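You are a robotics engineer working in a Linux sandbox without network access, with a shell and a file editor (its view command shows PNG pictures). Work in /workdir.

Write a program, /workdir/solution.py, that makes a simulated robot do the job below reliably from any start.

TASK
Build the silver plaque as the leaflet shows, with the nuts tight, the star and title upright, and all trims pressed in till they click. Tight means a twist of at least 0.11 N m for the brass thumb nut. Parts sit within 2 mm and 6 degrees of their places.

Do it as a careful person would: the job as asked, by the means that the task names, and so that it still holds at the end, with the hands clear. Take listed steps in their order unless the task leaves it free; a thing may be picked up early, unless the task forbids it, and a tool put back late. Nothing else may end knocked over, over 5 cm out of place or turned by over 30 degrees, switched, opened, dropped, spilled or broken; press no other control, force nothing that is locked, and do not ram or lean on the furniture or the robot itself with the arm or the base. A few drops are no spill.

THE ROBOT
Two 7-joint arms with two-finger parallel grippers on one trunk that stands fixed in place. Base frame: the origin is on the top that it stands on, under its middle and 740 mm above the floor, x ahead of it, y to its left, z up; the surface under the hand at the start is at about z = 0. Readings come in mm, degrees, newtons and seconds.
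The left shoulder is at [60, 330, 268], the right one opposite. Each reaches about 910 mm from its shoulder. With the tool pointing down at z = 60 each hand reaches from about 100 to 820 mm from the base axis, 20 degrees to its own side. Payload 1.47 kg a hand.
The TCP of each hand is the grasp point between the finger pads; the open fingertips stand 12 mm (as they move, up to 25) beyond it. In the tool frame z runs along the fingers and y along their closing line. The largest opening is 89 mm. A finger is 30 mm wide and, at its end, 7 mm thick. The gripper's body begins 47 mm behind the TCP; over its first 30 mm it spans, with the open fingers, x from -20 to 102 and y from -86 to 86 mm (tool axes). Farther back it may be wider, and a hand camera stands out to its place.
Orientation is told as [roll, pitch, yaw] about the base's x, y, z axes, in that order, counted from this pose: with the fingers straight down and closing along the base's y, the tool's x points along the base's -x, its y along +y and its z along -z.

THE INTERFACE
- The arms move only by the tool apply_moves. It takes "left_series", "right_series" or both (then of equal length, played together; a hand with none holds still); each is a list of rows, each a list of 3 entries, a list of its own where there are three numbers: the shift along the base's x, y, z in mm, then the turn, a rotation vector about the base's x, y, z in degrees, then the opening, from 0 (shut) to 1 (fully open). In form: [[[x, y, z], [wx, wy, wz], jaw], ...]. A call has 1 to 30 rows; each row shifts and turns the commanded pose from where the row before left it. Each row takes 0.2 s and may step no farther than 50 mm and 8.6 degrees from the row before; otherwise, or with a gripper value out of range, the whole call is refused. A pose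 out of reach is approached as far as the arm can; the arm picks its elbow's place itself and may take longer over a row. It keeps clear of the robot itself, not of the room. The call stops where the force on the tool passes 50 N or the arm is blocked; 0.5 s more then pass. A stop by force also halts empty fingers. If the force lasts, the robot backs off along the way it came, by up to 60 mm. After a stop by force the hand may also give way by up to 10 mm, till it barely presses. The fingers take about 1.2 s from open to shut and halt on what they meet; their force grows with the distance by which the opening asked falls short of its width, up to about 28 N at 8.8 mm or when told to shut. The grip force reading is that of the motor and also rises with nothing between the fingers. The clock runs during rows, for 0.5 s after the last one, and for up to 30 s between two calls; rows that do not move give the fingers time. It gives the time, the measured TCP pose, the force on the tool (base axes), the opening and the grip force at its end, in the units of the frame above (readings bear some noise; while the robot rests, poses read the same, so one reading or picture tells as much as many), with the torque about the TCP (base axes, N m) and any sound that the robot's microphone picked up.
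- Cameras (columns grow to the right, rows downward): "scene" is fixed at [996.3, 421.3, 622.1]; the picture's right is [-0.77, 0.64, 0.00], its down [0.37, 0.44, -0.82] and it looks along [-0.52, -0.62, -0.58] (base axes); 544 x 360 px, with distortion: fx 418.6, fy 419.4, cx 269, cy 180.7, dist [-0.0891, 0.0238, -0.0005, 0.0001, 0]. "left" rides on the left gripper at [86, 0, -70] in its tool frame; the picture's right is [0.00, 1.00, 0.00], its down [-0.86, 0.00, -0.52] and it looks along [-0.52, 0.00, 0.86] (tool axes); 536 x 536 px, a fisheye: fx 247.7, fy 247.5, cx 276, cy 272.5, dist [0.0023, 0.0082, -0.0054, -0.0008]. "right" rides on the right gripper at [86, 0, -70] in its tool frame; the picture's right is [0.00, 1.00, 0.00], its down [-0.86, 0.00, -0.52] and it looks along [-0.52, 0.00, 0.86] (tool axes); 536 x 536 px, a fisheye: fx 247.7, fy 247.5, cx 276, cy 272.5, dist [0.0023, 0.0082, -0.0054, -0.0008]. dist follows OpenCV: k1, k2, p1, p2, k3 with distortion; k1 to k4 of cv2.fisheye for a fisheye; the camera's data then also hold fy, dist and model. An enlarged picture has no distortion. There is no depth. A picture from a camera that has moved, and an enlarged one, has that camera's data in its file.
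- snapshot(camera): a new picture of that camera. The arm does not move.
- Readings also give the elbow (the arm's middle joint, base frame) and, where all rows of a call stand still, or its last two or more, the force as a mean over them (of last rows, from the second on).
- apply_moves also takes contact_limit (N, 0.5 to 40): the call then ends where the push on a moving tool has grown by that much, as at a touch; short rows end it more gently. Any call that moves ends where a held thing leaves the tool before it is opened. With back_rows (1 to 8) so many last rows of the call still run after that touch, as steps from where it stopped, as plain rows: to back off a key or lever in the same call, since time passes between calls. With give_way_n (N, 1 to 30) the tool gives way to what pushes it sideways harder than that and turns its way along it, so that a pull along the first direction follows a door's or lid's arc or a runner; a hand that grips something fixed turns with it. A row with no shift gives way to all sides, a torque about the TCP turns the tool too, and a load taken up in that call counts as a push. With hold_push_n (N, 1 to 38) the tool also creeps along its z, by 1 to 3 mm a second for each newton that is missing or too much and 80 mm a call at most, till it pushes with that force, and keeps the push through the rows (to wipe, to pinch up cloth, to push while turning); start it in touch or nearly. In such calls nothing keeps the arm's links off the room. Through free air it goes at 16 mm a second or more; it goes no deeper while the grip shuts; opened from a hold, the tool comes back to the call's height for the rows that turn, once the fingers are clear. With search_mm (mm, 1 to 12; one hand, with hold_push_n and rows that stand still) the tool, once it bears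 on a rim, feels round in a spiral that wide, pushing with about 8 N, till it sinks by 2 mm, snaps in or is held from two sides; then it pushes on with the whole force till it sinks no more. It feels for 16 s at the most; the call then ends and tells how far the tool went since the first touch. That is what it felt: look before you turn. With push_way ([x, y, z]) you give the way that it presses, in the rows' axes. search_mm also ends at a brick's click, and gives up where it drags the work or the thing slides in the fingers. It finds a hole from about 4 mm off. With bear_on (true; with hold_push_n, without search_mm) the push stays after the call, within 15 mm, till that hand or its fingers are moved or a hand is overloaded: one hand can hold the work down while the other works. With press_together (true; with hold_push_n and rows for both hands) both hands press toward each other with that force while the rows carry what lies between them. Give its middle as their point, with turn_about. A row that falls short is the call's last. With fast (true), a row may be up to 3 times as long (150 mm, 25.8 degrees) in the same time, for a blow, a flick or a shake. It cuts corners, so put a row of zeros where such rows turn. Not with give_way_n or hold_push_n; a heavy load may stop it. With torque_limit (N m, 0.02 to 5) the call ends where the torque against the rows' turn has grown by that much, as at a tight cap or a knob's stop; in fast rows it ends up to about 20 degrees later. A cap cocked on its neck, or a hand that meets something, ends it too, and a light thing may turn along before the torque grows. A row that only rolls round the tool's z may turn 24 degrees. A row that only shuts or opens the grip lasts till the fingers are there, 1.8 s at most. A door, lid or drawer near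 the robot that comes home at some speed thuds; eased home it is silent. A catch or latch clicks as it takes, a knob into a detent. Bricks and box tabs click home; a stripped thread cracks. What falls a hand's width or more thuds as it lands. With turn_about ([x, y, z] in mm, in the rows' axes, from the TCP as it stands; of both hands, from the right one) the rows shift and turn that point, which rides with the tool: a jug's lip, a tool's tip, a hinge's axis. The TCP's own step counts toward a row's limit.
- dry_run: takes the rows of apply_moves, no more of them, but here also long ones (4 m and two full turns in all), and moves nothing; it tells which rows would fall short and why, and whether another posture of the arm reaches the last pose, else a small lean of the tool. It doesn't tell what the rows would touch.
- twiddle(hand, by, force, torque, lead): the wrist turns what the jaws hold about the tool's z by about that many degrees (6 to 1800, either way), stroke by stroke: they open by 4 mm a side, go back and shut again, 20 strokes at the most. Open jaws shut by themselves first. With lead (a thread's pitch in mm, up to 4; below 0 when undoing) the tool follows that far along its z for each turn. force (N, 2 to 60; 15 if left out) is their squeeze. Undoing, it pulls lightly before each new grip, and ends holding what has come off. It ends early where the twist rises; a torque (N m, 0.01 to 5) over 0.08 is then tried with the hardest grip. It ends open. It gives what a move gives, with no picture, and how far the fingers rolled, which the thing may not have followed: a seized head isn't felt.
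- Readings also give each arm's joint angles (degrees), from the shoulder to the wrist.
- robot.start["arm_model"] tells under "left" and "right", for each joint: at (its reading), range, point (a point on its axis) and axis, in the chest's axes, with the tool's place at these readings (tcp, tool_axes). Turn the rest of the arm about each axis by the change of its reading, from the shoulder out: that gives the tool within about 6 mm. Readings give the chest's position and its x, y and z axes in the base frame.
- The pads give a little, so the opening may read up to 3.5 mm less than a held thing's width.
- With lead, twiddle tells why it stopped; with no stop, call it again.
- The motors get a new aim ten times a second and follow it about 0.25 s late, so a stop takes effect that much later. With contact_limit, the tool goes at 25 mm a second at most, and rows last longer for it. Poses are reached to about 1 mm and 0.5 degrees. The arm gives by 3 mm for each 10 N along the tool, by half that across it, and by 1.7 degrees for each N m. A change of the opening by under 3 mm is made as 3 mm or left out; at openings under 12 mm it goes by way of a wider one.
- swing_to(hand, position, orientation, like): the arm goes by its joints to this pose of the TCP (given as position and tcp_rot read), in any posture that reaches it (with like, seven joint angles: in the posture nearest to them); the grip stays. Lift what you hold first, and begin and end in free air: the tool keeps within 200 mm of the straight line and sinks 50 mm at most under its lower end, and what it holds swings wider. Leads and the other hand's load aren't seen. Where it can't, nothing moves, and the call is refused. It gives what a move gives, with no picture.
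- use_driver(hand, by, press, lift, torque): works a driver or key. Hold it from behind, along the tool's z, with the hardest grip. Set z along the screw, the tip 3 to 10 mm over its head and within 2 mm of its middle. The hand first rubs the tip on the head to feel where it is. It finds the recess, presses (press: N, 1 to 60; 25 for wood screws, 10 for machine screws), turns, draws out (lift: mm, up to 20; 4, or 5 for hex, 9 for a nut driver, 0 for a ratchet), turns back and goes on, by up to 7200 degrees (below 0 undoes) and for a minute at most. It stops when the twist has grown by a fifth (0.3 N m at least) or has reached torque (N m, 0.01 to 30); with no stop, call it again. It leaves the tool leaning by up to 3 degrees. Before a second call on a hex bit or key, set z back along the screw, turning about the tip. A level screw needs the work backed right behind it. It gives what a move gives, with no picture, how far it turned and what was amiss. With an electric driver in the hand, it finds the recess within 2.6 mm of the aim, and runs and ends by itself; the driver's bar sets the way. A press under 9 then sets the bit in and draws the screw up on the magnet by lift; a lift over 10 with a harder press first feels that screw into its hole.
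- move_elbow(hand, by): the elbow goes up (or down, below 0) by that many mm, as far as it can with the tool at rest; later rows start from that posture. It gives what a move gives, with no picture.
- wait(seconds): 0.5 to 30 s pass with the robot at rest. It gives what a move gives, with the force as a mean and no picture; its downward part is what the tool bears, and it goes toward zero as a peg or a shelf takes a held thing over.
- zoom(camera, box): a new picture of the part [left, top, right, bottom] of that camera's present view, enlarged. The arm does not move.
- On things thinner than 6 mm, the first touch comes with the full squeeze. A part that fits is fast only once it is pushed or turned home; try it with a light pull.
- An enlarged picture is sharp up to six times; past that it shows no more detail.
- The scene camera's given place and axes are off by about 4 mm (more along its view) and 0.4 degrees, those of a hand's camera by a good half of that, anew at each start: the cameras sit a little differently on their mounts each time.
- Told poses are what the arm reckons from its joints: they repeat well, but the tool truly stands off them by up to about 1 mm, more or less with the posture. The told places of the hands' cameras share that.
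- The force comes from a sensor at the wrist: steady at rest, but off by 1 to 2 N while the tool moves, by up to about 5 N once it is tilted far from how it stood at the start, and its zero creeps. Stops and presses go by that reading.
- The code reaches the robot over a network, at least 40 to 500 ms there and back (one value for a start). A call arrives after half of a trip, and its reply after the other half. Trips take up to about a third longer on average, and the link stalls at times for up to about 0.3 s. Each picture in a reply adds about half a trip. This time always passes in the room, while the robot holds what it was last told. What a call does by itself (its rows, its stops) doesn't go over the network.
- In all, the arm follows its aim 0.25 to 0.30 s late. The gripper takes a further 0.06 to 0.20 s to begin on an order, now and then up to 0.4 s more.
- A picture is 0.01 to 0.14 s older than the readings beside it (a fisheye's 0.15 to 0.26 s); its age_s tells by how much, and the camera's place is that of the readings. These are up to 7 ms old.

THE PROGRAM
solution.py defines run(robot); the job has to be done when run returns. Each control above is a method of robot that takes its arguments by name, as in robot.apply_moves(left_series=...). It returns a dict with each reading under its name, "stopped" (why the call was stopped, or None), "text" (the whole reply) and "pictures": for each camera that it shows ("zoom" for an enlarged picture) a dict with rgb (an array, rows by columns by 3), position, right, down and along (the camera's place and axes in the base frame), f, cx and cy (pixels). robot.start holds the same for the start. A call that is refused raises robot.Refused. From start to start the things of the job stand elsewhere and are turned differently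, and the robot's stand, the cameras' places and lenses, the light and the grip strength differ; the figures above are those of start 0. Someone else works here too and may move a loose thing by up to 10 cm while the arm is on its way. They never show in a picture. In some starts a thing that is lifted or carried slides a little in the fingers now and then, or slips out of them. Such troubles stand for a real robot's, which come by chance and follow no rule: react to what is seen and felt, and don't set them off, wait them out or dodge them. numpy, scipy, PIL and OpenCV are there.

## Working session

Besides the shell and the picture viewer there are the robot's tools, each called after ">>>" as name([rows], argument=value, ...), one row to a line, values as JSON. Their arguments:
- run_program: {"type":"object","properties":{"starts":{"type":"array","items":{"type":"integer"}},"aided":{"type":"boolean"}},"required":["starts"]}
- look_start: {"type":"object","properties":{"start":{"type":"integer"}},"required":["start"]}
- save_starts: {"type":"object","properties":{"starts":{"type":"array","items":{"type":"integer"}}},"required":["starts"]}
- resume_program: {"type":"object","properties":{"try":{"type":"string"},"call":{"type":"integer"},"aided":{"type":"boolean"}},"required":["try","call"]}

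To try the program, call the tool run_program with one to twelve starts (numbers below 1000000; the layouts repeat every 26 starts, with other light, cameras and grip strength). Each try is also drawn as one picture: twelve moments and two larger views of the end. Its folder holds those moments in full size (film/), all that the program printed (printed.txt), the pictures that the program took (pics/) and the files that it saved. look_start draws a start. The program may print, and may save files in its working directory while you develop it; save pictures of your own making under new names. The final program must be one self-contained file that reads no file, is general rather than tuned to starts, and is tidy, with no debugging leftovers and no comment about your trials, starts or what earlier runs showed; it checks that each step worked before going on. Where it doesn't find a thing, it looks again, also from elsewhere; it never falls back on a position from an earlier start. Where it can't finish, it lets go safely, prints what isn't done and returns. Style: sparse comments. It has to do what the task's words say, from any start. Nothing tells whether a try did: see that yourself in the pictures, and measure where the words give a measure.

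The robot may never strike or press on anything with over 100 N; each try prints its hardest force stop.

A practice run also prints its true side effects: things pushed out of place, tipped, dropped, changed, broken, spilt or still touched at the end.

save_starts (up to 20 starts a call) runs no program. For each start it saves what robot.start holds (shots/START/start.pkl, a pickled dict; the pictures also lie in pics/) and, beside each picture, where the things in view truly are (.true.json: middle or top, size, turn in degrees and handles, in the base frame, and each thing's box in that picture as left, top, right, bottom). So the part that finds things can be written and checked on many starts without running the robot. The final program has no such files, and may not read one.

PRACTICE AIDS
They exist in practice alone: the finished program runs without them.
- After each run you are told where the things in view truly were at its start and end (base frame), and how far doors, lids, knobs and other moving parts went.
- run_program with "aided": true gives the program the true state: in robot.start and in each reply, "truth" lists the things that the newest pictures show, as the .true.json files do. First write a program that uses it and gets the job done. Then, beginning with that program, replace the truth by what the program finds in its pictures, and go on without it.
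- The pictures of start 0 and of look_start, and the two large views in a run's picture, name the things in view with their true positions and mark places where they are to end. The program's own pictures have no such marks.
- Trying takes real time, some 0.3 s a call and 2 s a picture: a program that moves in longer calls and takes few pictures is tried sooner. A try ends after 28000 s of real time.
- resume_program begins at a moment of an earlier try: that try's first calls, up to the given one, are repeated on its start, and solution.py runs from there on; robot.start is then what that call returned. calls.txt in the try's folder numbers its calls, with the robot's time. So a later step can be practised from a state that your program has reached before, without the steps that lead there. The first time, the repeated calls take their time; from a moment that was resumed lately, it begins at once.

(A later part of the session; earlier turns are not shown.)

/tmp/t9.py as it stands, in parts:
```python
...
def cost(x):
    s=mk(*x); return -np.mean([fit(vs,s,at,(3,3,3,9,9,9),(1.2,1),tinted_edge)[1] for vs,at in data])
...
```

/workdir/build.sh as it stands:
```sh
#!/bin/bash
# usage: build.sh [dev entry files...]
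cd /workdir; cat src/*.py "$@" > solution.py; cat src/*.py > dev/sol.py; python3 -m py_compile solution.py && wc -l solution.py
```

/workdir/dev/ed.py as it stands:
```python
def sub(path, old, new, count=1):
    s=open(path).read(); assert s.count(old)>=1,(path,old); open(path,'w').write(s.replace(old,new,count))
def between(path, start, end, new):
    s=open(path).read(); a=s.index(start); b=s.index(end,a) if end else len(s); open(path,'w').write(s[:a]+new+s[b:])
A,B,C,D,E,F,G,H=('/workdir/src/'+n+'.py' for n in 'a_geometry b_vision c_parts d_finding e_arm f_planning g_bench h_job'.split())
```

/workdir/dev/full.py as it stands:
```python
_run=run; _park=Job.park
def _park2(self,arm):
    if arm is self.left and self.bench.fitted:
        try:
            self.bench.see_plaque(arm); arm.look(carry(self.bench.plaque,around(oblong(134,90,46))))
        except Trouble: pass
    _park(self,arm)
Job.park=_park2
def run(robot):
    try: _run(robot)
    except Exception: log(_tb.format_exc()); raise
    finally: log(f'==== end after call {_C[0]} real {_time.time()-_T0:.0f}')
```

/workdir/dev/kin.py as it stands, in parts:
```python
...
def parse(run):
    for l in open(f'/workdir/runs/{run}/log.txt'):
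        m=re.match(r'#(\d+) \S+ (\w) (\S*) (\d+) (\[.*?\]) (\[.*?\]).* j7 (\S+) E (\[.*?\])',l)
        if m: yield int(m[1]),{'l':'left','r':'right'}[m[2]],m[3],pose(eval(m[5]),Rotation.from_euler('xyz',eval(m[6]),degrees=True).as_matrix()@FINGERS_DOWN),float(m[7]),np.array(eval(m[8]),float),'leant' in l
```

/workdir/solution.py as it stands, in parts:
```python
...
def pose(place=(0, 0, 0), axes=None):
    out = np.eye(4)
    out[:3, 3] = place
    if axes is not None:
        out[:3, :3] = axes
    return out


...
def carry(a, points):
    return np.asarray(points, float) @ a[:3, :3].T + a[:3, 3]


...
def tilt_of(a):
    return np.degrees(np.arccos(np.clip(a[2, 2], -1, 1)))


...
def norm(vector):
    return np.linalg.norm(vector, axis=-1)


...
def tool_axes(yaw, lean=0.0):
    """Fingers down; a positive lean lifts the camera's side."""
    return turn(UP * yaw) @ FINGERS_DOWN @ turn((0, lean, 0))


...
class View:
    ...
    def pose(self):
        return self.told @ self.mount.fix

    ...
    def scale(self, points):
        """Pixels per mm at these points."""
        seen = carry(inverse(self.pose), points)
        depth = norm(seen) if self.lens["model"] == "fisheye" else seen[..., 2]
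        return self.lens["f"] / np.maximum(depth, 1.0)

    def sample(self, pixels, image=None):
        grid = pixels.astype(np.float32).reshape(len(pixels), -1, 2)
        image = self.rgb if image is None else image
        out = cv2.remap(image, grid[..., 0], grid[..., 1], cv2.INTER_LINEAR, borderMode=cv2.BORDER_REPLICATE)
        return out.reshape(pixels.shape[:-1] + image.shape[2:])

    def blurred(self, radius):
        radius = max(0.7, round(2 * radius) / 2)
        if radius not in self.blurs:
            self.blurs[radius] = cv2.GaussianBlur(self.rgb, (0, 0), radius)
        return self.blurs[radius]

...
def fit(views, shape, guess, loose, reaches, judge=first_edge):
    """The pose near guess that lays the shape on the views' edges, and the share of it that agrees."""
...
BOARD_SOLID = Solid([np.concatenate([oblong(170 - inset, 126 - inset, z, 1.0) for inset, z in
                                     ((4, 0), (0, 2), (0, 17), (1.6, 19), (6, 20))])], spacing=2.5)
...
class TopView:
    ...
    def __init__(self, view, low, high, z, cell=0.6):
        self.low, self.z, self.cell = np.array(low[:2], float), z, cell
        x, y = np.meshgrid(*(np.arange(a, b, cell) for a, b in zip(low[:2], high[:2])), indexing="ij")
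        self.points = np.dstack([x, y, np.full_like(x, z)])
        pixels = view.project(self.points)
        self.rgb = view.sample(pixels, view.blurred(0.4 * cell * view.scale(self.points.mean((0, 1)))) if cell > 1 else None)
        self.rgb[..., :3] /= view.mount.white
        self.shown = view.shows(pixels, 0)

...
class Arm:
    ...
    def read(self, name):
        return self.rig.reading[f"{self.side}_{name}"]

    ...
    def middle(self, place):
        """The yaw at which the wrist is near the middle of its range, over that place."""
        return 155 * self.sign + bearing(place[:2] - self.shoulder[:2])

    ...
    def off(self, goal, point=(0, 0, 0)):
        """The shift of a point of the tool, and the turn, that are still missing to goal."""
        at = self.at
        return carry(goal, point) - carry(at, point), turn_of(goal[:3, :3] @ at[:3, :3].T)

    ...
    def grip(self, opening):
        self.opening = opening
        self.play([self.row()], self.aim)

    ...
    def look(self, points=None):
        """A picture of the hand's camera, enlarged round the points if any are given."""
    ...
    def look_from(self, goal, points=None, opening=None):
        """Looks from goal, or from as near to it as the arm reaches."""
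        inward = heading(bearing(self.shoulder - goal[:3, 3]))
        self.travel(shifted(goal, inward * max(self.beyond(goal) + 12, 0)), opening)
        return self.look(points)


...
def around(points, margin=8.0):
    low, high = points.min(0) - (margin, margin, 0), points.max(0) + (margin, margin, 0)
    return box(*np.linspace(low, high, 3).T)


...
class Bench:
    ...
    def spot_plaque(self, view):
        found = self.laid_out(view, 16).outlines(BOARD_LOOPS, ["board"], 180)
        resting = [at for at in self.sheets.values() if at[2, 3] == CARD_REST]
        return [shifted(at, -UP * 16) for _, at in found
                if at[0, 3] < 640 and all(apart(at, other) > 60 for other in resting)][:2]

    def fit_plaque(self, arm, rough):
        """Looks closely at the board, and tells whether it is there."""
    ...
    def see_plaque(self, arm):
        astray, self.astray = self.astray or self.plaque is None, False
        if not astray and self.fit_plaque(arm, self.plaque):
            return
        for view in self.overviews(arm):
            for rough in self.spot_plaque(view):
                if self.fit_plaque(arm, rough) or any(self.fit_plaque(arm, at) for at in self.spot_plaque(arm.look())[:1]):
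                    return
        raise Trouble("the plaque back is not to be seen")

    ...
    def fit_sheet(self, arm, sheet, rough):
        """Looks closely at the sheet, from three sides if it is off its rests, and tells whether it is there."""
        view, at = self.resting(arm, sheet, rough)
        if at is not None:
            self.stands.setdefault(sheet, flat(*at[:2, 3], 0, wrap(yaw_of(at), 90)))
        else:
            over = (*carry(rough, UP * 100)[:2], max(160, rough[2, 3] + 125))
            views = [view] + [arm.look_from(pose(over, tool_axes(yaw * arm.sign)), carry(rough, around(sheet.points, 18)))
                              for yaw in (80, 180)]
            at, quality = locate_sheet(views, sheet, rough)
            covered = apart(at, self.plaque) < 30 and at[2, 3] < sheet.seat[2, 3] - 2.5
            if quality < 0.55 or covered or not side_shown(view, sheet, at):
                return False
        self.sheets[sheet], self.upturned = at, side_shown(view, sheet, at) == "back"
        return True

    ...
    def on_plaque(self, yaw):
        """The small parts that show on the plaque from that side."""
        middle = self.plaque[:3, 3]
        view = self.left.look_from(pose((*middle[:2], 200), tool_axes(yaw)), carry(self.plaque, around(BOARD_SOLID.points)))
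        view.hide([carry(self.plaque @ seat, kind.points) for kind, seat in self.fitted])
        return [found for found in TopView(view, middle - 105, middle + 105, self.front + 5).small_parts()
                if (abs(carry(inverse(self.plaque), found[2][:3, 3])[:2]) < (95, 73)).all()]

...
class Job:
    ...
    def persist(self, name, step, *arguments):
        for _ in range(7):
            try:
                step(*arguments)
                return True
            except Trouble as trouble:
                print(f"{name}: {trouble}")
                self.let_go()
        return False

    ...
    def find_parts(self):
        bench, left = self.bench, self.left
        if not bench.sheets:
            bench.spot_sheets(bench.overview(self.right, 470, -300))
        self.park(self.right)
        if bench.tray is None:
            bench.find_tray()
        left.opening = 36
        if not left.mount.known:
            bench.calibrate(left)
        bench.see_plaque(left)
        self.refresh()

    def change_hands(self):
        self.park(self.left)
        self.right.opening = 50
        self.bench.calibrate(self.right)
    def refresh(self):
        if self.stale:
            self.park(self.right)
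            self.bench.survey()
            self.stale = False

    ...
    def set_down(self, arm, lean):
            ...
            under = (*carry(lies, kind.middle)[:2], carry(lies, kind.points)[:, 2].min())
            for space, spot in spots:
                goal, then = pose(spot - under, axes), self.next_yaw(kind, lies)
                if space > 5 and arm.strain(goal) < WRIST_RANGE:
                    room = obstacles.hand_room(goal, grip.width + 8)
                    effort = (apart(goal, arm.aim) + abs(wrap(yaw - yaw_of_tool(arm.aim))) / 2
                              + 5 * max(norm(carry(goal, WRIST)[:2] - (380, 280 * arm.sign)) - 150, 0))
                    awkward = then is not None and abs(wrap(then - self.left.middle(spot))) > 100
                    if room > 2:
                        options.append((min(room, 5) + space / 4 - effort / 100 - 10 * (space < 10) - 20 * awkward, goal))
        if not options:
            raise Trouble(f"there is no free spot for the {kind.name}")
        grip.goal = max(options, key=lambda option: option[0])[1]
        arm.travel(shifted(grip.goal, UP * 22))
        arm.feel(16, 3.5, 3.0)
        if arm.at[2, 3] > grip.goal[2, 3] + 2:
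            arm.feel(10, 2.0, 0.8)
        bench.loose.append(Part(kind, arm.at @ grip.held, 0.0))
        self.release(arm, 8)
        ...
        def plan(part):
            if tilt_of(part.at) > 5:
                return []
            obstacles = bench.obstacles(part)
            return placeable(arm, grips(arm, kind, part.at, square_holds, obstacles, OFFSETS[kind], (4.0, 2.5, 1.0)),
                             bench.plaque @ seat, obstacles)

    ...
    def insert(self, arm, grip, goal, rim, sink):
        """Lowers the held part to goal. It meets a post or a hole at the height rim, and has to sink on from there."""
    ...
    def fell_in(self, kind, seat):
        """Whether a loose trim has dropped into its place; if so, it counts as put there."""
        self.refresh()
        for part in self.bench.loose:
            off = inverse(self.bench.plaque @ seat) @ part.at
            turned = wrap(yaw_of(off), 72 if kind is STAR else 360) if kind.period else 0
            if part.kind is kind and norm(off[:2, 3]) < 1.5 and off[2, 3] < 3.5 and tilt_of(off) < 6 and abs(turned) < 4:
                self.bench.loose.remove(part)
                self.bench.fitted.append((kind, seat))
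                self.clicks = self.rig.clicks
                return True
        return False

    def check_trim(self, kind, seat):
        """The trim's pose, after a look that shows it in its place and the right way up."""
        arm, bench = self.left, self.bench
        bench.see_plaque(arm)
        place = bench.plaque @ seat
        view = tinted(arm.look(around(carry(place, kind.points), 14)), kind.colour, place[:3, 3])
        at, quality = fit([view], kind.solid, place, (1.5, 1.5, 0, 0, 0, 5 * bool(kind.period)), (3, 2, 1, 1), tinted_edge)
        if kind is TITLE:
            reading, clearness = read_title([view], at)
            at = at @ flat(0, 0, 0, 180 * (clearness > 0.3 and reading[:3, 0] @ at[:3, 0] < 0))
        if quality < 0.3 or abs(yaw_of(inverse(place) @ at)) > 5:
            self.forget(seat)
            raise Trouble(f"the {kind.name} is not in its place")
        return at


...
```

```bash
cd /workdir && cp -r src /tmp/src_v43 && ./build.sh && for r in 042_start116 043_start119; do echo == $r; grep "TROUBLE\|TAKE star\|FREE\|grip<close_on\|heard" runs/$r/log.txt | sed 's/ F \[.*gap/ gap/; s/ q \[.*//; s/\[.put.*//; s/ from \[.*//; s/  */ /g' | cut -c1-125 | head -20; done; awk 'length>120{print FILENAME": "FNR": "length}' src/*.py
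```

```text
2201 solution.py
== 042_start116
 TAKE star [393.63 60.7 70.57] yaw 145 held [-5.85 -2.1 27.93] open 48.4 score 3.6
#513 1038s l grip<close_on<take 1 [393.7, 60.7, 70.4] [0.0, 0.2, 144.9] gap 32.0 0.2
!!!! TROUBLE the fingers missed the star 
 TAKE star [402.74 54.7 70.33] yaw 148 held [-16.7 -2.11 28.15] open 48.4 score 1.1
#539 1083s l grip<close_on<take 1 [402.9, 55.1, 70.4] [0.0, 0.0, 147.9] gap 32.0 0.0
!!!! TROUBLE the fingers missed the star 
 FREE lift_out star [390.28 65.96 42.92] tilt 55 yaw -42.9 in plaque [14.42 5.6 42.92]
 TAKE star [374.07 49.14 73.71] yaw 48 held [-23.41 -0.94 30.82] open 27.44707325625898 score -1.4
#584 1188s l grip<close_on<take 1 [375.5, 47.1, 77.5] [-0.6, -0.2, 48.4] gap 13.6 22.4
 FREED True cpu 24
 TAKE star [378. 213.15 44.45] yaw 156 held [-7. 2.1 19.77] open 48.4 score 7.0
#603 1231s l grip<close_on<take 1 [377.4, 212.9, 45.4] [-0.1, 0.0, 156.0] gap 41.6 28.1
 TAKE star [387.9 226.29 32.79] yaw 124 held [ 0. 2.1 26.79] open 48.4 score 12.4
#631 1287s l grip<close_on<take 1 [387.8, 226.8, 33.6] [-0.1, 0.1, 124.2] gap 39.6 17.0
#653 1323s l press<put_trim 3 [384.2, 72.3, 80.2] [0.0, -0.1, 177.0] gap 0.0 22.0
== 043_start119
 TAKE star [409.85 -41.9 70.38] yaw 155 held [-5.45 -2.1 27.18] open 48.4 score 4.4
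#548 960s l grip<close_on<take 1 [409.5, -44.0, 71.3] [0.2, 0.2, 154.6] gap 30.7 3.3
!!!! TROUBLE the fingers missed the star 
 TAKE star [418.87 -46.8 70.88] yaw 162 held [-16.88 -2.11 27.88] open 48.4 score 1.7
#576 1001s l grip<close_on<take 1 [419.1, -47.0, 70.5] [-0.2, 0.1, 161.9] gap 32.3 0.1
!!!! TROUBLE the fingers missed the star 
 FREE lift_out star [403.69 -38.86 42.4 ] tilt 54 yaw -29.0 in plaque [15.15 6.3 42.4 ]
 TAKE star [397.16 -48.92 75.88] yaw 64 held [-11.96 -1.18 33.04] open 27.594598614185593 score -1.3
#629 1102s l grip<close_on<take 1 [398.9, -49.8, 79.4] [-0.5, 0.1, 63.5] gap 13.2 19.4
 FREED True cpu 21
 TAKE star [392.18 165.15 46.26] yaw 151 held [-13. -2.1 19.99] open 48.4 score 6.6
#646 1136s l grip<close_on<take 1 [392.0, 164.6, 46.6] [0.0, -0.2, 151.3] gap 41.6 24.0
 TAKE star [379.86 163.2 32.79] yaw 123 held [ 0. 2.1 26.79] open 48.4 score 12.4
#670 1181s l grip<close_on<take 1 [379.6, 163.0, 33.5] [0.0, 0.0, 122.9] gap 39.6 26.9
#688 1207s l press<put_trim 3 [396.9, -31.7, 79.9] [0.0, 0.0, 179.4] gap 0.0 21.5
src/d_finding.py: 75: 125
src/g_bench.py: 94: 123
src/g_bench.py: 170: 122
src/g_bench.py: 257: 124
src/h_job.py: 211: 122
src/h_job.py: 265: 123
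src/h_job.py: 558: 121
src/h_job.py: 571: 123
```

```bash
cd /workdir && cat src/a_geometry.py; sed -n '147,320p' src/d_finding.py
```

```text
"""Builds the silver plaque: cards, mirror, collars, nuts, title, gems and star."""
import copy
import functools
import itertools

import cv2
import numpy as np
from scipy.spatial.transform import Rotation

# Lengths are in mm, angles in degrees, poses are 4 x 4 matrices in the base frame.
UP = np.array([0.0, 0.0, 1.0])
FINGERS_DOWN = np.diag([-1.0, 1.0, -1.0])


def turn(vector):
    return Rotation.from_rotvec(np.asarray(vector, float), degrees=True).as_matrix()


def turn_of(axes):
    return Rotation.from_matrix(axes).as_rotvec(degrees=True)


def pose(place=(0, 0, 0), axes=None):
    out = np.eye(4)
    out[:3, 3] = place
    if axes is not None:
        out[:3, :3] = axes
    return out


def flat(x, y, z, yaw=0.0):
    return pose((x, y, z), turn(UP * yaw))


def inverse(a):
    return pose(-a[:3, :3].T @ a[:3, 3], a[:3, :3].T)


def carry(a, points):
    return np.asarray(points, float) @ a[:3, :3].T + a[:3, 3]


def shifted(a, by):
    return pose(a[:3, 3] + by, a[:3, :3])


def wrap(angle, period=360.0):
    return (angle + period / 2) % period - period / 2


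def yaw_of(axes):
    q = Rotation.from_matrix(axes[:3, :3]).as_quat()
    return wrap(2 * np.degrees(np.arctan2(q[2], q[3])))


def tilt_of(a):
    return np.degrees(np.arccos(np.clip(a[2, 2], -1, 1)))


def bearing(vector):
    return np.degrees(np.arctan2(vector[1], vector[0]))


def heading(angle):
    return np.array([np.cos(np.radians(angle)), np.sin(np.radians(angle)), 0.0])


def norm(vector):
    return np.linalg.norm(vector, axis=-1)


def apart(a, b):
    return norm(a[:2, 3] - b[:2, 3])


def box(x, y, z):
    return np.array([(a, b, c) for a in x for b in y for c in z], float)


def tool_axes(yaw, lean=0.0):
    """Fingers down; a positive lean lifts the camera's side."""
    return turn(UP * yaw) @ FINGERS_DOWN @ turn((0, lean, 0))


def tip_reach(gap):
    return np.interp(gap, (0, 12, 18, 30, 45, 65, 89), (24.3, 24.9, 25.0, 24.6, 23.3, 19.9, 12.0))


CAMERA = pose((86, 0, -70), turn((0, -31.25, 0)) @ turn((0, 0, 90)))

def beside(layer, steps, pixels):
    """The layer's values so many pixels inward and outward."""
    stride = max(1, int(round(pixels / (steps[1] - steps[0]))))
    padded = np.pad(layer, ((0, 0), (stride, stride)), "edge")
    return padded[:, :-2 * stride], padded[:, 2 * stride:]


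def board_edge(profile, steps):
    """Favours the change from dark brown to green on the way out."""
    light = profile.mean(-1) + 20
    greenness = 200 * (profile[..., 1] - profile[..., 0]) / light
    change = np.maximum(np.gradient(greenness, axis=1), 0)
    dark = ramp(np.divide(*beside(light, steps, 4)), 1.45, 1.2)
    return change, change * dark * ramp(beside(greenness, steps, 4)[1], 0, 25)


def crispness(view, points):
    """How much fine contrast the view has at these points."""
    return float(view.sample(view.project(points), abs(view.blurred(0.7) - view.blurred(2.0))).mean())


def dark_line(profile, steps):
    """Favours a thin line that is darker than both its sides."""
    light = np.log(profile[..., :2].mean(-1) + 20)
    return -light, 40 * np.maximum(np.minimum(*beside(light, steps, 5)) - light, 0)


def tinted(view, colour, place):
    """The view with a fourth layer that tells where the colour is."""
    out = copy.copy(view)
    out.rgb = np.dstack([view.rgb, evidence(view.rgb / view.mount.white, colour, float(view.scale(place)))])
    out.blurs = {}
    return out


def tinted_edge(profile, steps):
    """Favours edges with the part's colour inside and without it outside."""
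    change = norm(np.gradient(profile[..., :3], axis=1)) * 150 / (profile[..., :3].mean(-1) + 40)
    inside, outside = beside(profile[..., 3], steps, 3)
    return change, np.minimum(change, 8 + change / 4) * (0.1 + inside * (1.25 - outside))


def crossing(eyes, points):
    """The point nearest to the lines of sight."""
    rays = (points - eyes) / norm(points - eyes)[:, None]
    across = np.eye(3) - rays[:, :, None] * rays[:, None]
    return np.linalg.solve(across.sum(0) + 1e-4 * np.eye(3), np.einsum("nij,nj->i", across, eyes) + 1e-4 * points[0])


def coverage(views, kind, at):
    """How well the part's colour fills its figure in the tinted views, and ends there; a gem's pin is white."""
    scores = []
    for view in views:
        def figure(pieces):
            mask = np.zeros(view.rgb.shape[:2], np.uint8)
            for piece in pieces:
                cv2.fillConvexPoly(mask, cv2.convexHull(view.project(carry(at, piece)).round().astype(np.int32)), 1)
            return mask

        body, tint = figure(kind.solid.pieces), view.rgb[..., 3]
        near = cv2.distanceTransform(1 - body, cv2.DIST_L2, 3) < 2 * view.scale(at[:3, 3])
        if kind in GEMS and carry(inverse(at), view.place)[2] < 0:
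            body[figure([kind.foot]) > 0] = 0
        near &= view.hidden == 0
        scores.append((tint * body)[near].sum() / (np.maximum(tint, body)[near].sum() + 1))
    return float(np.mean(scores))


def read_title(views, at):
    """The title's pose by its border line, turned so that its x is the lettering's up, and how clearly it reads."""
    at, quality = fit(views, TITLE_BORDER, at, (2, 2, 2, 8, 5, 4), (2, 1.3, 0.8, 0.8), dark_line)
    up, along = np.meshgrid(np.arange(-0.7, 2.2, 0.15), np.arange(0.0, 8.0, 0.15))
    bare = np.dstack([up, along, np.full_like(up, 8)])
    # The upper half of the two Ls holds far less ink than the place opposite to it.
    ink = np.zeros(2)
    for view in views:
        for k, side in enumerate((1, -1)):
            light = view.sample(view.project(carry(at, bare * (side, side, 1))))[..., :2].mean(-1)
            ink[k] += np.mean(1 - light / cv2.dilate(light, disc(9)).clip(1))
    sureness = (ink[1] - ink[0]) / (ink.sum() + 0.05 * len(views))
    return at @ flat(0, 0, 0, 180 * (sureness < 0)), quality * ramp(abs(sureness), 0.03, 0.12)


def underside(views, kind, at):
    """How clearly the title's tab, or the dark hole of a nut or the star, shows where that pose has it."""
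    views = [view for view in views if carry(inverse(at), view.place)[2] < -0.4 * norm(view.place - at[:3, 3])]
    if not views:
        return 0.0
    if kind is TITLE:
        return fit(views, TITLE_TAB, at, (0.7, 0.7, 1, 2, 2, 1), (1.3, 0.8, 0.8), any_edge)[1] - 0.2
    hole, rim = (np.array([view.sample(view.project(carry(at, ring(radius, 0))))[:, :3].mean(1) + 1 for view in views])
                 for radius in (1.9, 3.9))
    return np.median(1 - hole / rim)


def slants(kind, level, quality):
    """The axes from which to look for a part that does not lie flat."""
    tilts = {STAR: (15,), TITLE: (30,), COLLAR: (30, 60, 90)}.get(kind, (35, 90, 135))
    found = [turn(tilt * heading(way)) @ level for tilt in tilts for way in range(0, 360, 45)]
    if kind is TITLE:
        found += [level @ turn((0, tilt, 0)) for tilt in (-90, -55, 55, 90)]
    if kind is STAR and quality < 0.6:
        found += [turn(UP * way) @ turn((0, tilt, 0)) for way in range(0, 360, 20) for tilt in (-80, -45, 45)]
    return found


def locate(views, kind, rough):
    """The pose of the small part near rough, however it lies, and how well it fits."""
    views = [tinted(view, kind.colour, rough) for view in views]
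    sights = []
    for view in views:
        top = TopView(view, rough - 45, rough + 45, rough[2])
        found = top.matches(top.rgb[..., 3], kind.outline, np.arange(0, kind.period or 1, 6), 0.25)
        if found:
            sights.append((view.place, max(found, key=lambda f: f[0] - norm(f[1][:3, 3] - rough) / 50)[1]))
    if len(sights) < 2:
        return None, 0.0
    middle = crossing(np.array([eye for eye, _ in sights]), np.array([at[:3, 3] for _, at in sights]))
    level, loose = sights[1][1][:3, :3], (4, 4, 4, 15, 15, 8)

    def tried(place, axes, spreads, reaches):
        return fit(views, kind.solid, pose(place - axes @ kind.middle, axes), spreads, reaches, tinted_edge)

    def judged(at, quality):
        return at, (quality + coverage(views, kind, at)) / 2

    flips = [level, turn((180, 0, 0))] if kind in GEMS else [level]
    places = [middle] + [place + UP * rise for place in (middle, rough) for rise in (-5, 5)] + [rough]
    best = surest(judged(*tried(place, axes, (4, 4, 4, 0, 0, 8 * bool(kind.period)), (4, 2, 1, 1)))
                  for place in places for axes in flips)
    better = carry(best[0], kind.middle)
    tries = [tried(place, axes, loose, (3, 2)) for axes in slants(kind, level, best[1])
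             for place in [middle] + [better] * int(norm(better - middle) > 2.5)]
    free = surest(judged(*fit(views, kind.solid, at, loose, (2, 1, 1), tinted_edge))
                  for at, _ in sorted(tries, key=lambda t: -t[1])[:5] + [best])
    at, quality = free if free[1] > best[1] + 0.025 and 5 < tilt_of(free[0]) < 165 else best
    twin = at @ pose(UP * min(kind.height, 12.5), turn((180, 0, 0)))
    legible = kind is TITLE and read_title(views, at)[1] > 0.3
    if kind.colour == "gold" and not legible:
        twin = fit(views, kind.solid, twin, (2, 2, 2, 5, 5, 3 * bool(kind.period)), (2, 1, 1), tinted_edge)[0]
        at = twin if underside(views, kind, twin) > max(0.35, underside(views, kind, at)) else at
    if kind is TITLE and tilt_of(at) < 60:
        return read_title(views, at)
    if kind is COLLAR and tilt_of(at) > 90:
        at = twin
    if not kind.period:
        at = pose(at[:3, 3], turn(UP * bearing(at[:3, 2])) @ turn((0, tilt_of(at), 0)))
    return at, quality


def locate_sheet(views, sheet, rough):
    """The pose of a sheet near rough that may lie at a slant, and how well it fits."""
    loose = (15, 15, 15, 15, 15, 8)
    slants = [np.zeros(3)] + [tilt * heading(way) for tilt in (15, 32) for way in range(0, 360, 45)]
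    tries = [fit(views, sheet.face, nudged(rough, np.r_[0, 0, rise, slant]), loose, (12, 8, 5))
             for slant in slants for rise in (-8, 12)]
    tries = [fit(views, sheet.face, at, loose, (5, 3, 2, 1, 1)) for at, _ in sorted(tries, key=lambda t: -t[1])[:6]]
    return surest(tries)


def side_shown(view, sheet, at):
    """Which side is up, if what lies there has this sheet's window and colour; a card's back is brown."""
    if fit([view], Face(sheet.loops[1:], 1.0), at, (0.2, 0.2, 0, 0, 0, 0), (1.5,))[1] < 0.4:
        return None
    inside = view.project(carry(at, sheet.face.points + 3 * np.cross(UP, sheet.face.tangents)))
    face, back = (view.sample(inside, shade(view.rgb / view.mount.white, colour)).mean()
                  for colour in (sheet.colour if sheet in (BROWN, BLUE, RED) else "grey", "brown"))
    return "face" if face > 0.4 or sheet is MIRROR else "back" if back > 0.6 else None
```

```bash
cd /workdir && python3 - <<'EOF'
import sys; sys.path.insert(0,'dev')
from ed import *
sub(D,'''        self.rgb = view.sample(pixels, view.blurred(0.4 * cell * view.scale(self.points.mean((0, 1)))) if cell > 1 else None)
''','''        image = view.blurred(0.4 * cell * view.scale(self.points.mean((0, 1)))) if cell > 1 else None
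        self.rgb = view.sample(pixels, image)
''')
sub(G,'''                if self.fit_plaque(arm, rough) or any(self.fit_plaque(arm, at) for at in self.spot_plaque(arm.look())[:1]):
                    return
''','''                if self.fit_plaque(arm, rough):
                    return
                if any(self.fit_plaque(arm, at) for at in self.spot_plaque(arm.look())[:1]):
                    return
''')
sub(G,'''            views = [view] + [arm.look_from(pose(over, tool_axes(yaw * arm.sign)), carry(rough, around(sheet.points, 18)))
                              for yaw in (80, 180)]
''','''            frame = carry(rough, around(sheet.points, 18))
            views = [view] + [arm.look_from(pose(over, tool_axes(yaw * arm.sign)), frame) for yaw in (80, 180)]
''')
sub(G,'''        view = self.left.look_from(pose((*middle[:2], 200), tool_axes(yaw)), carry(self.plaque, around(BOARD_SOLID.points)))
''','''        frame = carry(self.plaque, around(BOARD_SOLID.points))
        view = self.left.look_from(pose((*middle[:2], 200), tool_axes(yaw)), frame)
''')
sub(H,'''                    if room > 2:
                        options.append((min(room, 5) + space / 4 - effort / 100 - 10 * (space < 10) - 20 * awkward, goal))
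''','''                    score = min(room, 5) + space / 4 - effort / 100 - 10 * (space < 10) - 20 * awkward
                    if room > 2:
                        options.append((score, goal))
''')
sub(H,'''        self.refresh()
        for _ in range(7):
            parts = [part for part in bench.loose if part.kind is kind]
            parts.sort(key=lambda p: 3 * p.misses - 10 * min(p.quality, 0.6) - max((g.score for g in plan(p)), default=-9))
''','''        def cost(part):
            return 3 * part.misses - 10 * min(part.quality, 0.6) - max((grip.score for grip in plan(part)), default=-9)

        self.refresh()
        for _ in range(7):
            parts = sorted((part for part in bench.loose if part.kind is kind), key=cost)
''')
sub(H,'''            if part.kind is kind and norm(off[:2, 3]) < 1.5 and off[2, 3] < 3.5 and tilt_of(off) < 6 and abs(turned) < 4:
''','''            square = tilt_of(off) < 6 and abs(turned) < 4
            if part.kind is kind and square and norm(off[:2, 3]) < 1.5 and off[2, 3] < 3.5:
''')
sub(H,'''        at, quality = fit([view], kind.solid, place, (1.5, 1.5, 0, 0, 0, 5 * bool(kind.period)), (3, 2, 1, 1), tinted_edge)
''','''        loose = (1.5, 1.5, 0, 0, 0, 5 * bool(kind.period))
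        at, quality = fit([view], kind.solid, place, loose, (3, 2, 1, 1), tinted_edge)
''')
sub(H,'''            except Trouble as trouble:
                print(f"{name}: {trouble}")''','''            except (Trouble, ValueError, cv2.error) as trouble:
                print(f"{name}: {trouble}")''')
EOF
awk 'length>120{print FILENAME": "FNR": "length}' src/*.py; ./build.sh; python3 -m pyflakes solution.py 2>&1 | head; python3 - <<'EOF'
import re,ast
s=open('/workdir/solution.py').read(); t=ast.parse(s)
names=[n.name for n in ast.walk(t) if isinstance(n,(ast.FunctionDef,ast.ClassDef))]+[x.id for n in t.body if isinstance(n,ast.Assign) for tg in n.targets for x in ast.walk(tg) if isinstance(x,ast.Name)]
print([n for n in set(names) if len(re.findall(r'\b'+n+r'\b',s))<2])
EOF
sed -n 1,12p dev/mock.py; time python3 dev/mock.py 9 2>&1 | tail -8 | cut -c1-200
```

```text
2210 solution.py
python3.13: No module named pyflakes
[]
"""Kinematic stand-in: checks planning, row limits and code paths without pictures."""
import sys,os; sys.path.insert(0,'/workdir/dev')
from dbg import *
import sol, time
from scipy.spatial.transform import Rotation
class Robot:
    class Refused(Exception): pass
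    def __init__(s,st,parts,P,tray,sheets):
        s.start=st; s.parts=parts; s.P=P; s.tray=tray; s.sheets=sheets; s.t=0; s.calls=0; s.pics=0
        s.at={h:pose(st[h+'_position'],tool_axes(0)) for h in ('left','right')}; s.yaw={'left':0,'right':0}; s.gap={'left':89,'right':89}; s.force=0; s.job=None; s.q={h:np.array(st[h+'_joint angles'],float) for h in ('left','right')}; s.swings=0; s.worst={}
    def fix(s,h):
        import kin
layout 9 robot s 972 calls 489 cpu 92 swings 35 {('r', 'park'): (9, [60, -22, -84]), ('l', 'bring'): (51, [107, 57, -126]), ('l', 'take'): (20, [115, 61, -95]), ('l', 'set_down'): (61, [162, 24, -136]
real	1m32.247s
user	2m48.649s
sys	0m12.263s
```

```bash
cd /workdir && rm -rf /tmp/src_v44 && cp -r src /tmp/src_v44 && ./build.sh dev/trace.py dev/full.py
```

```text
2309 solution.py
```

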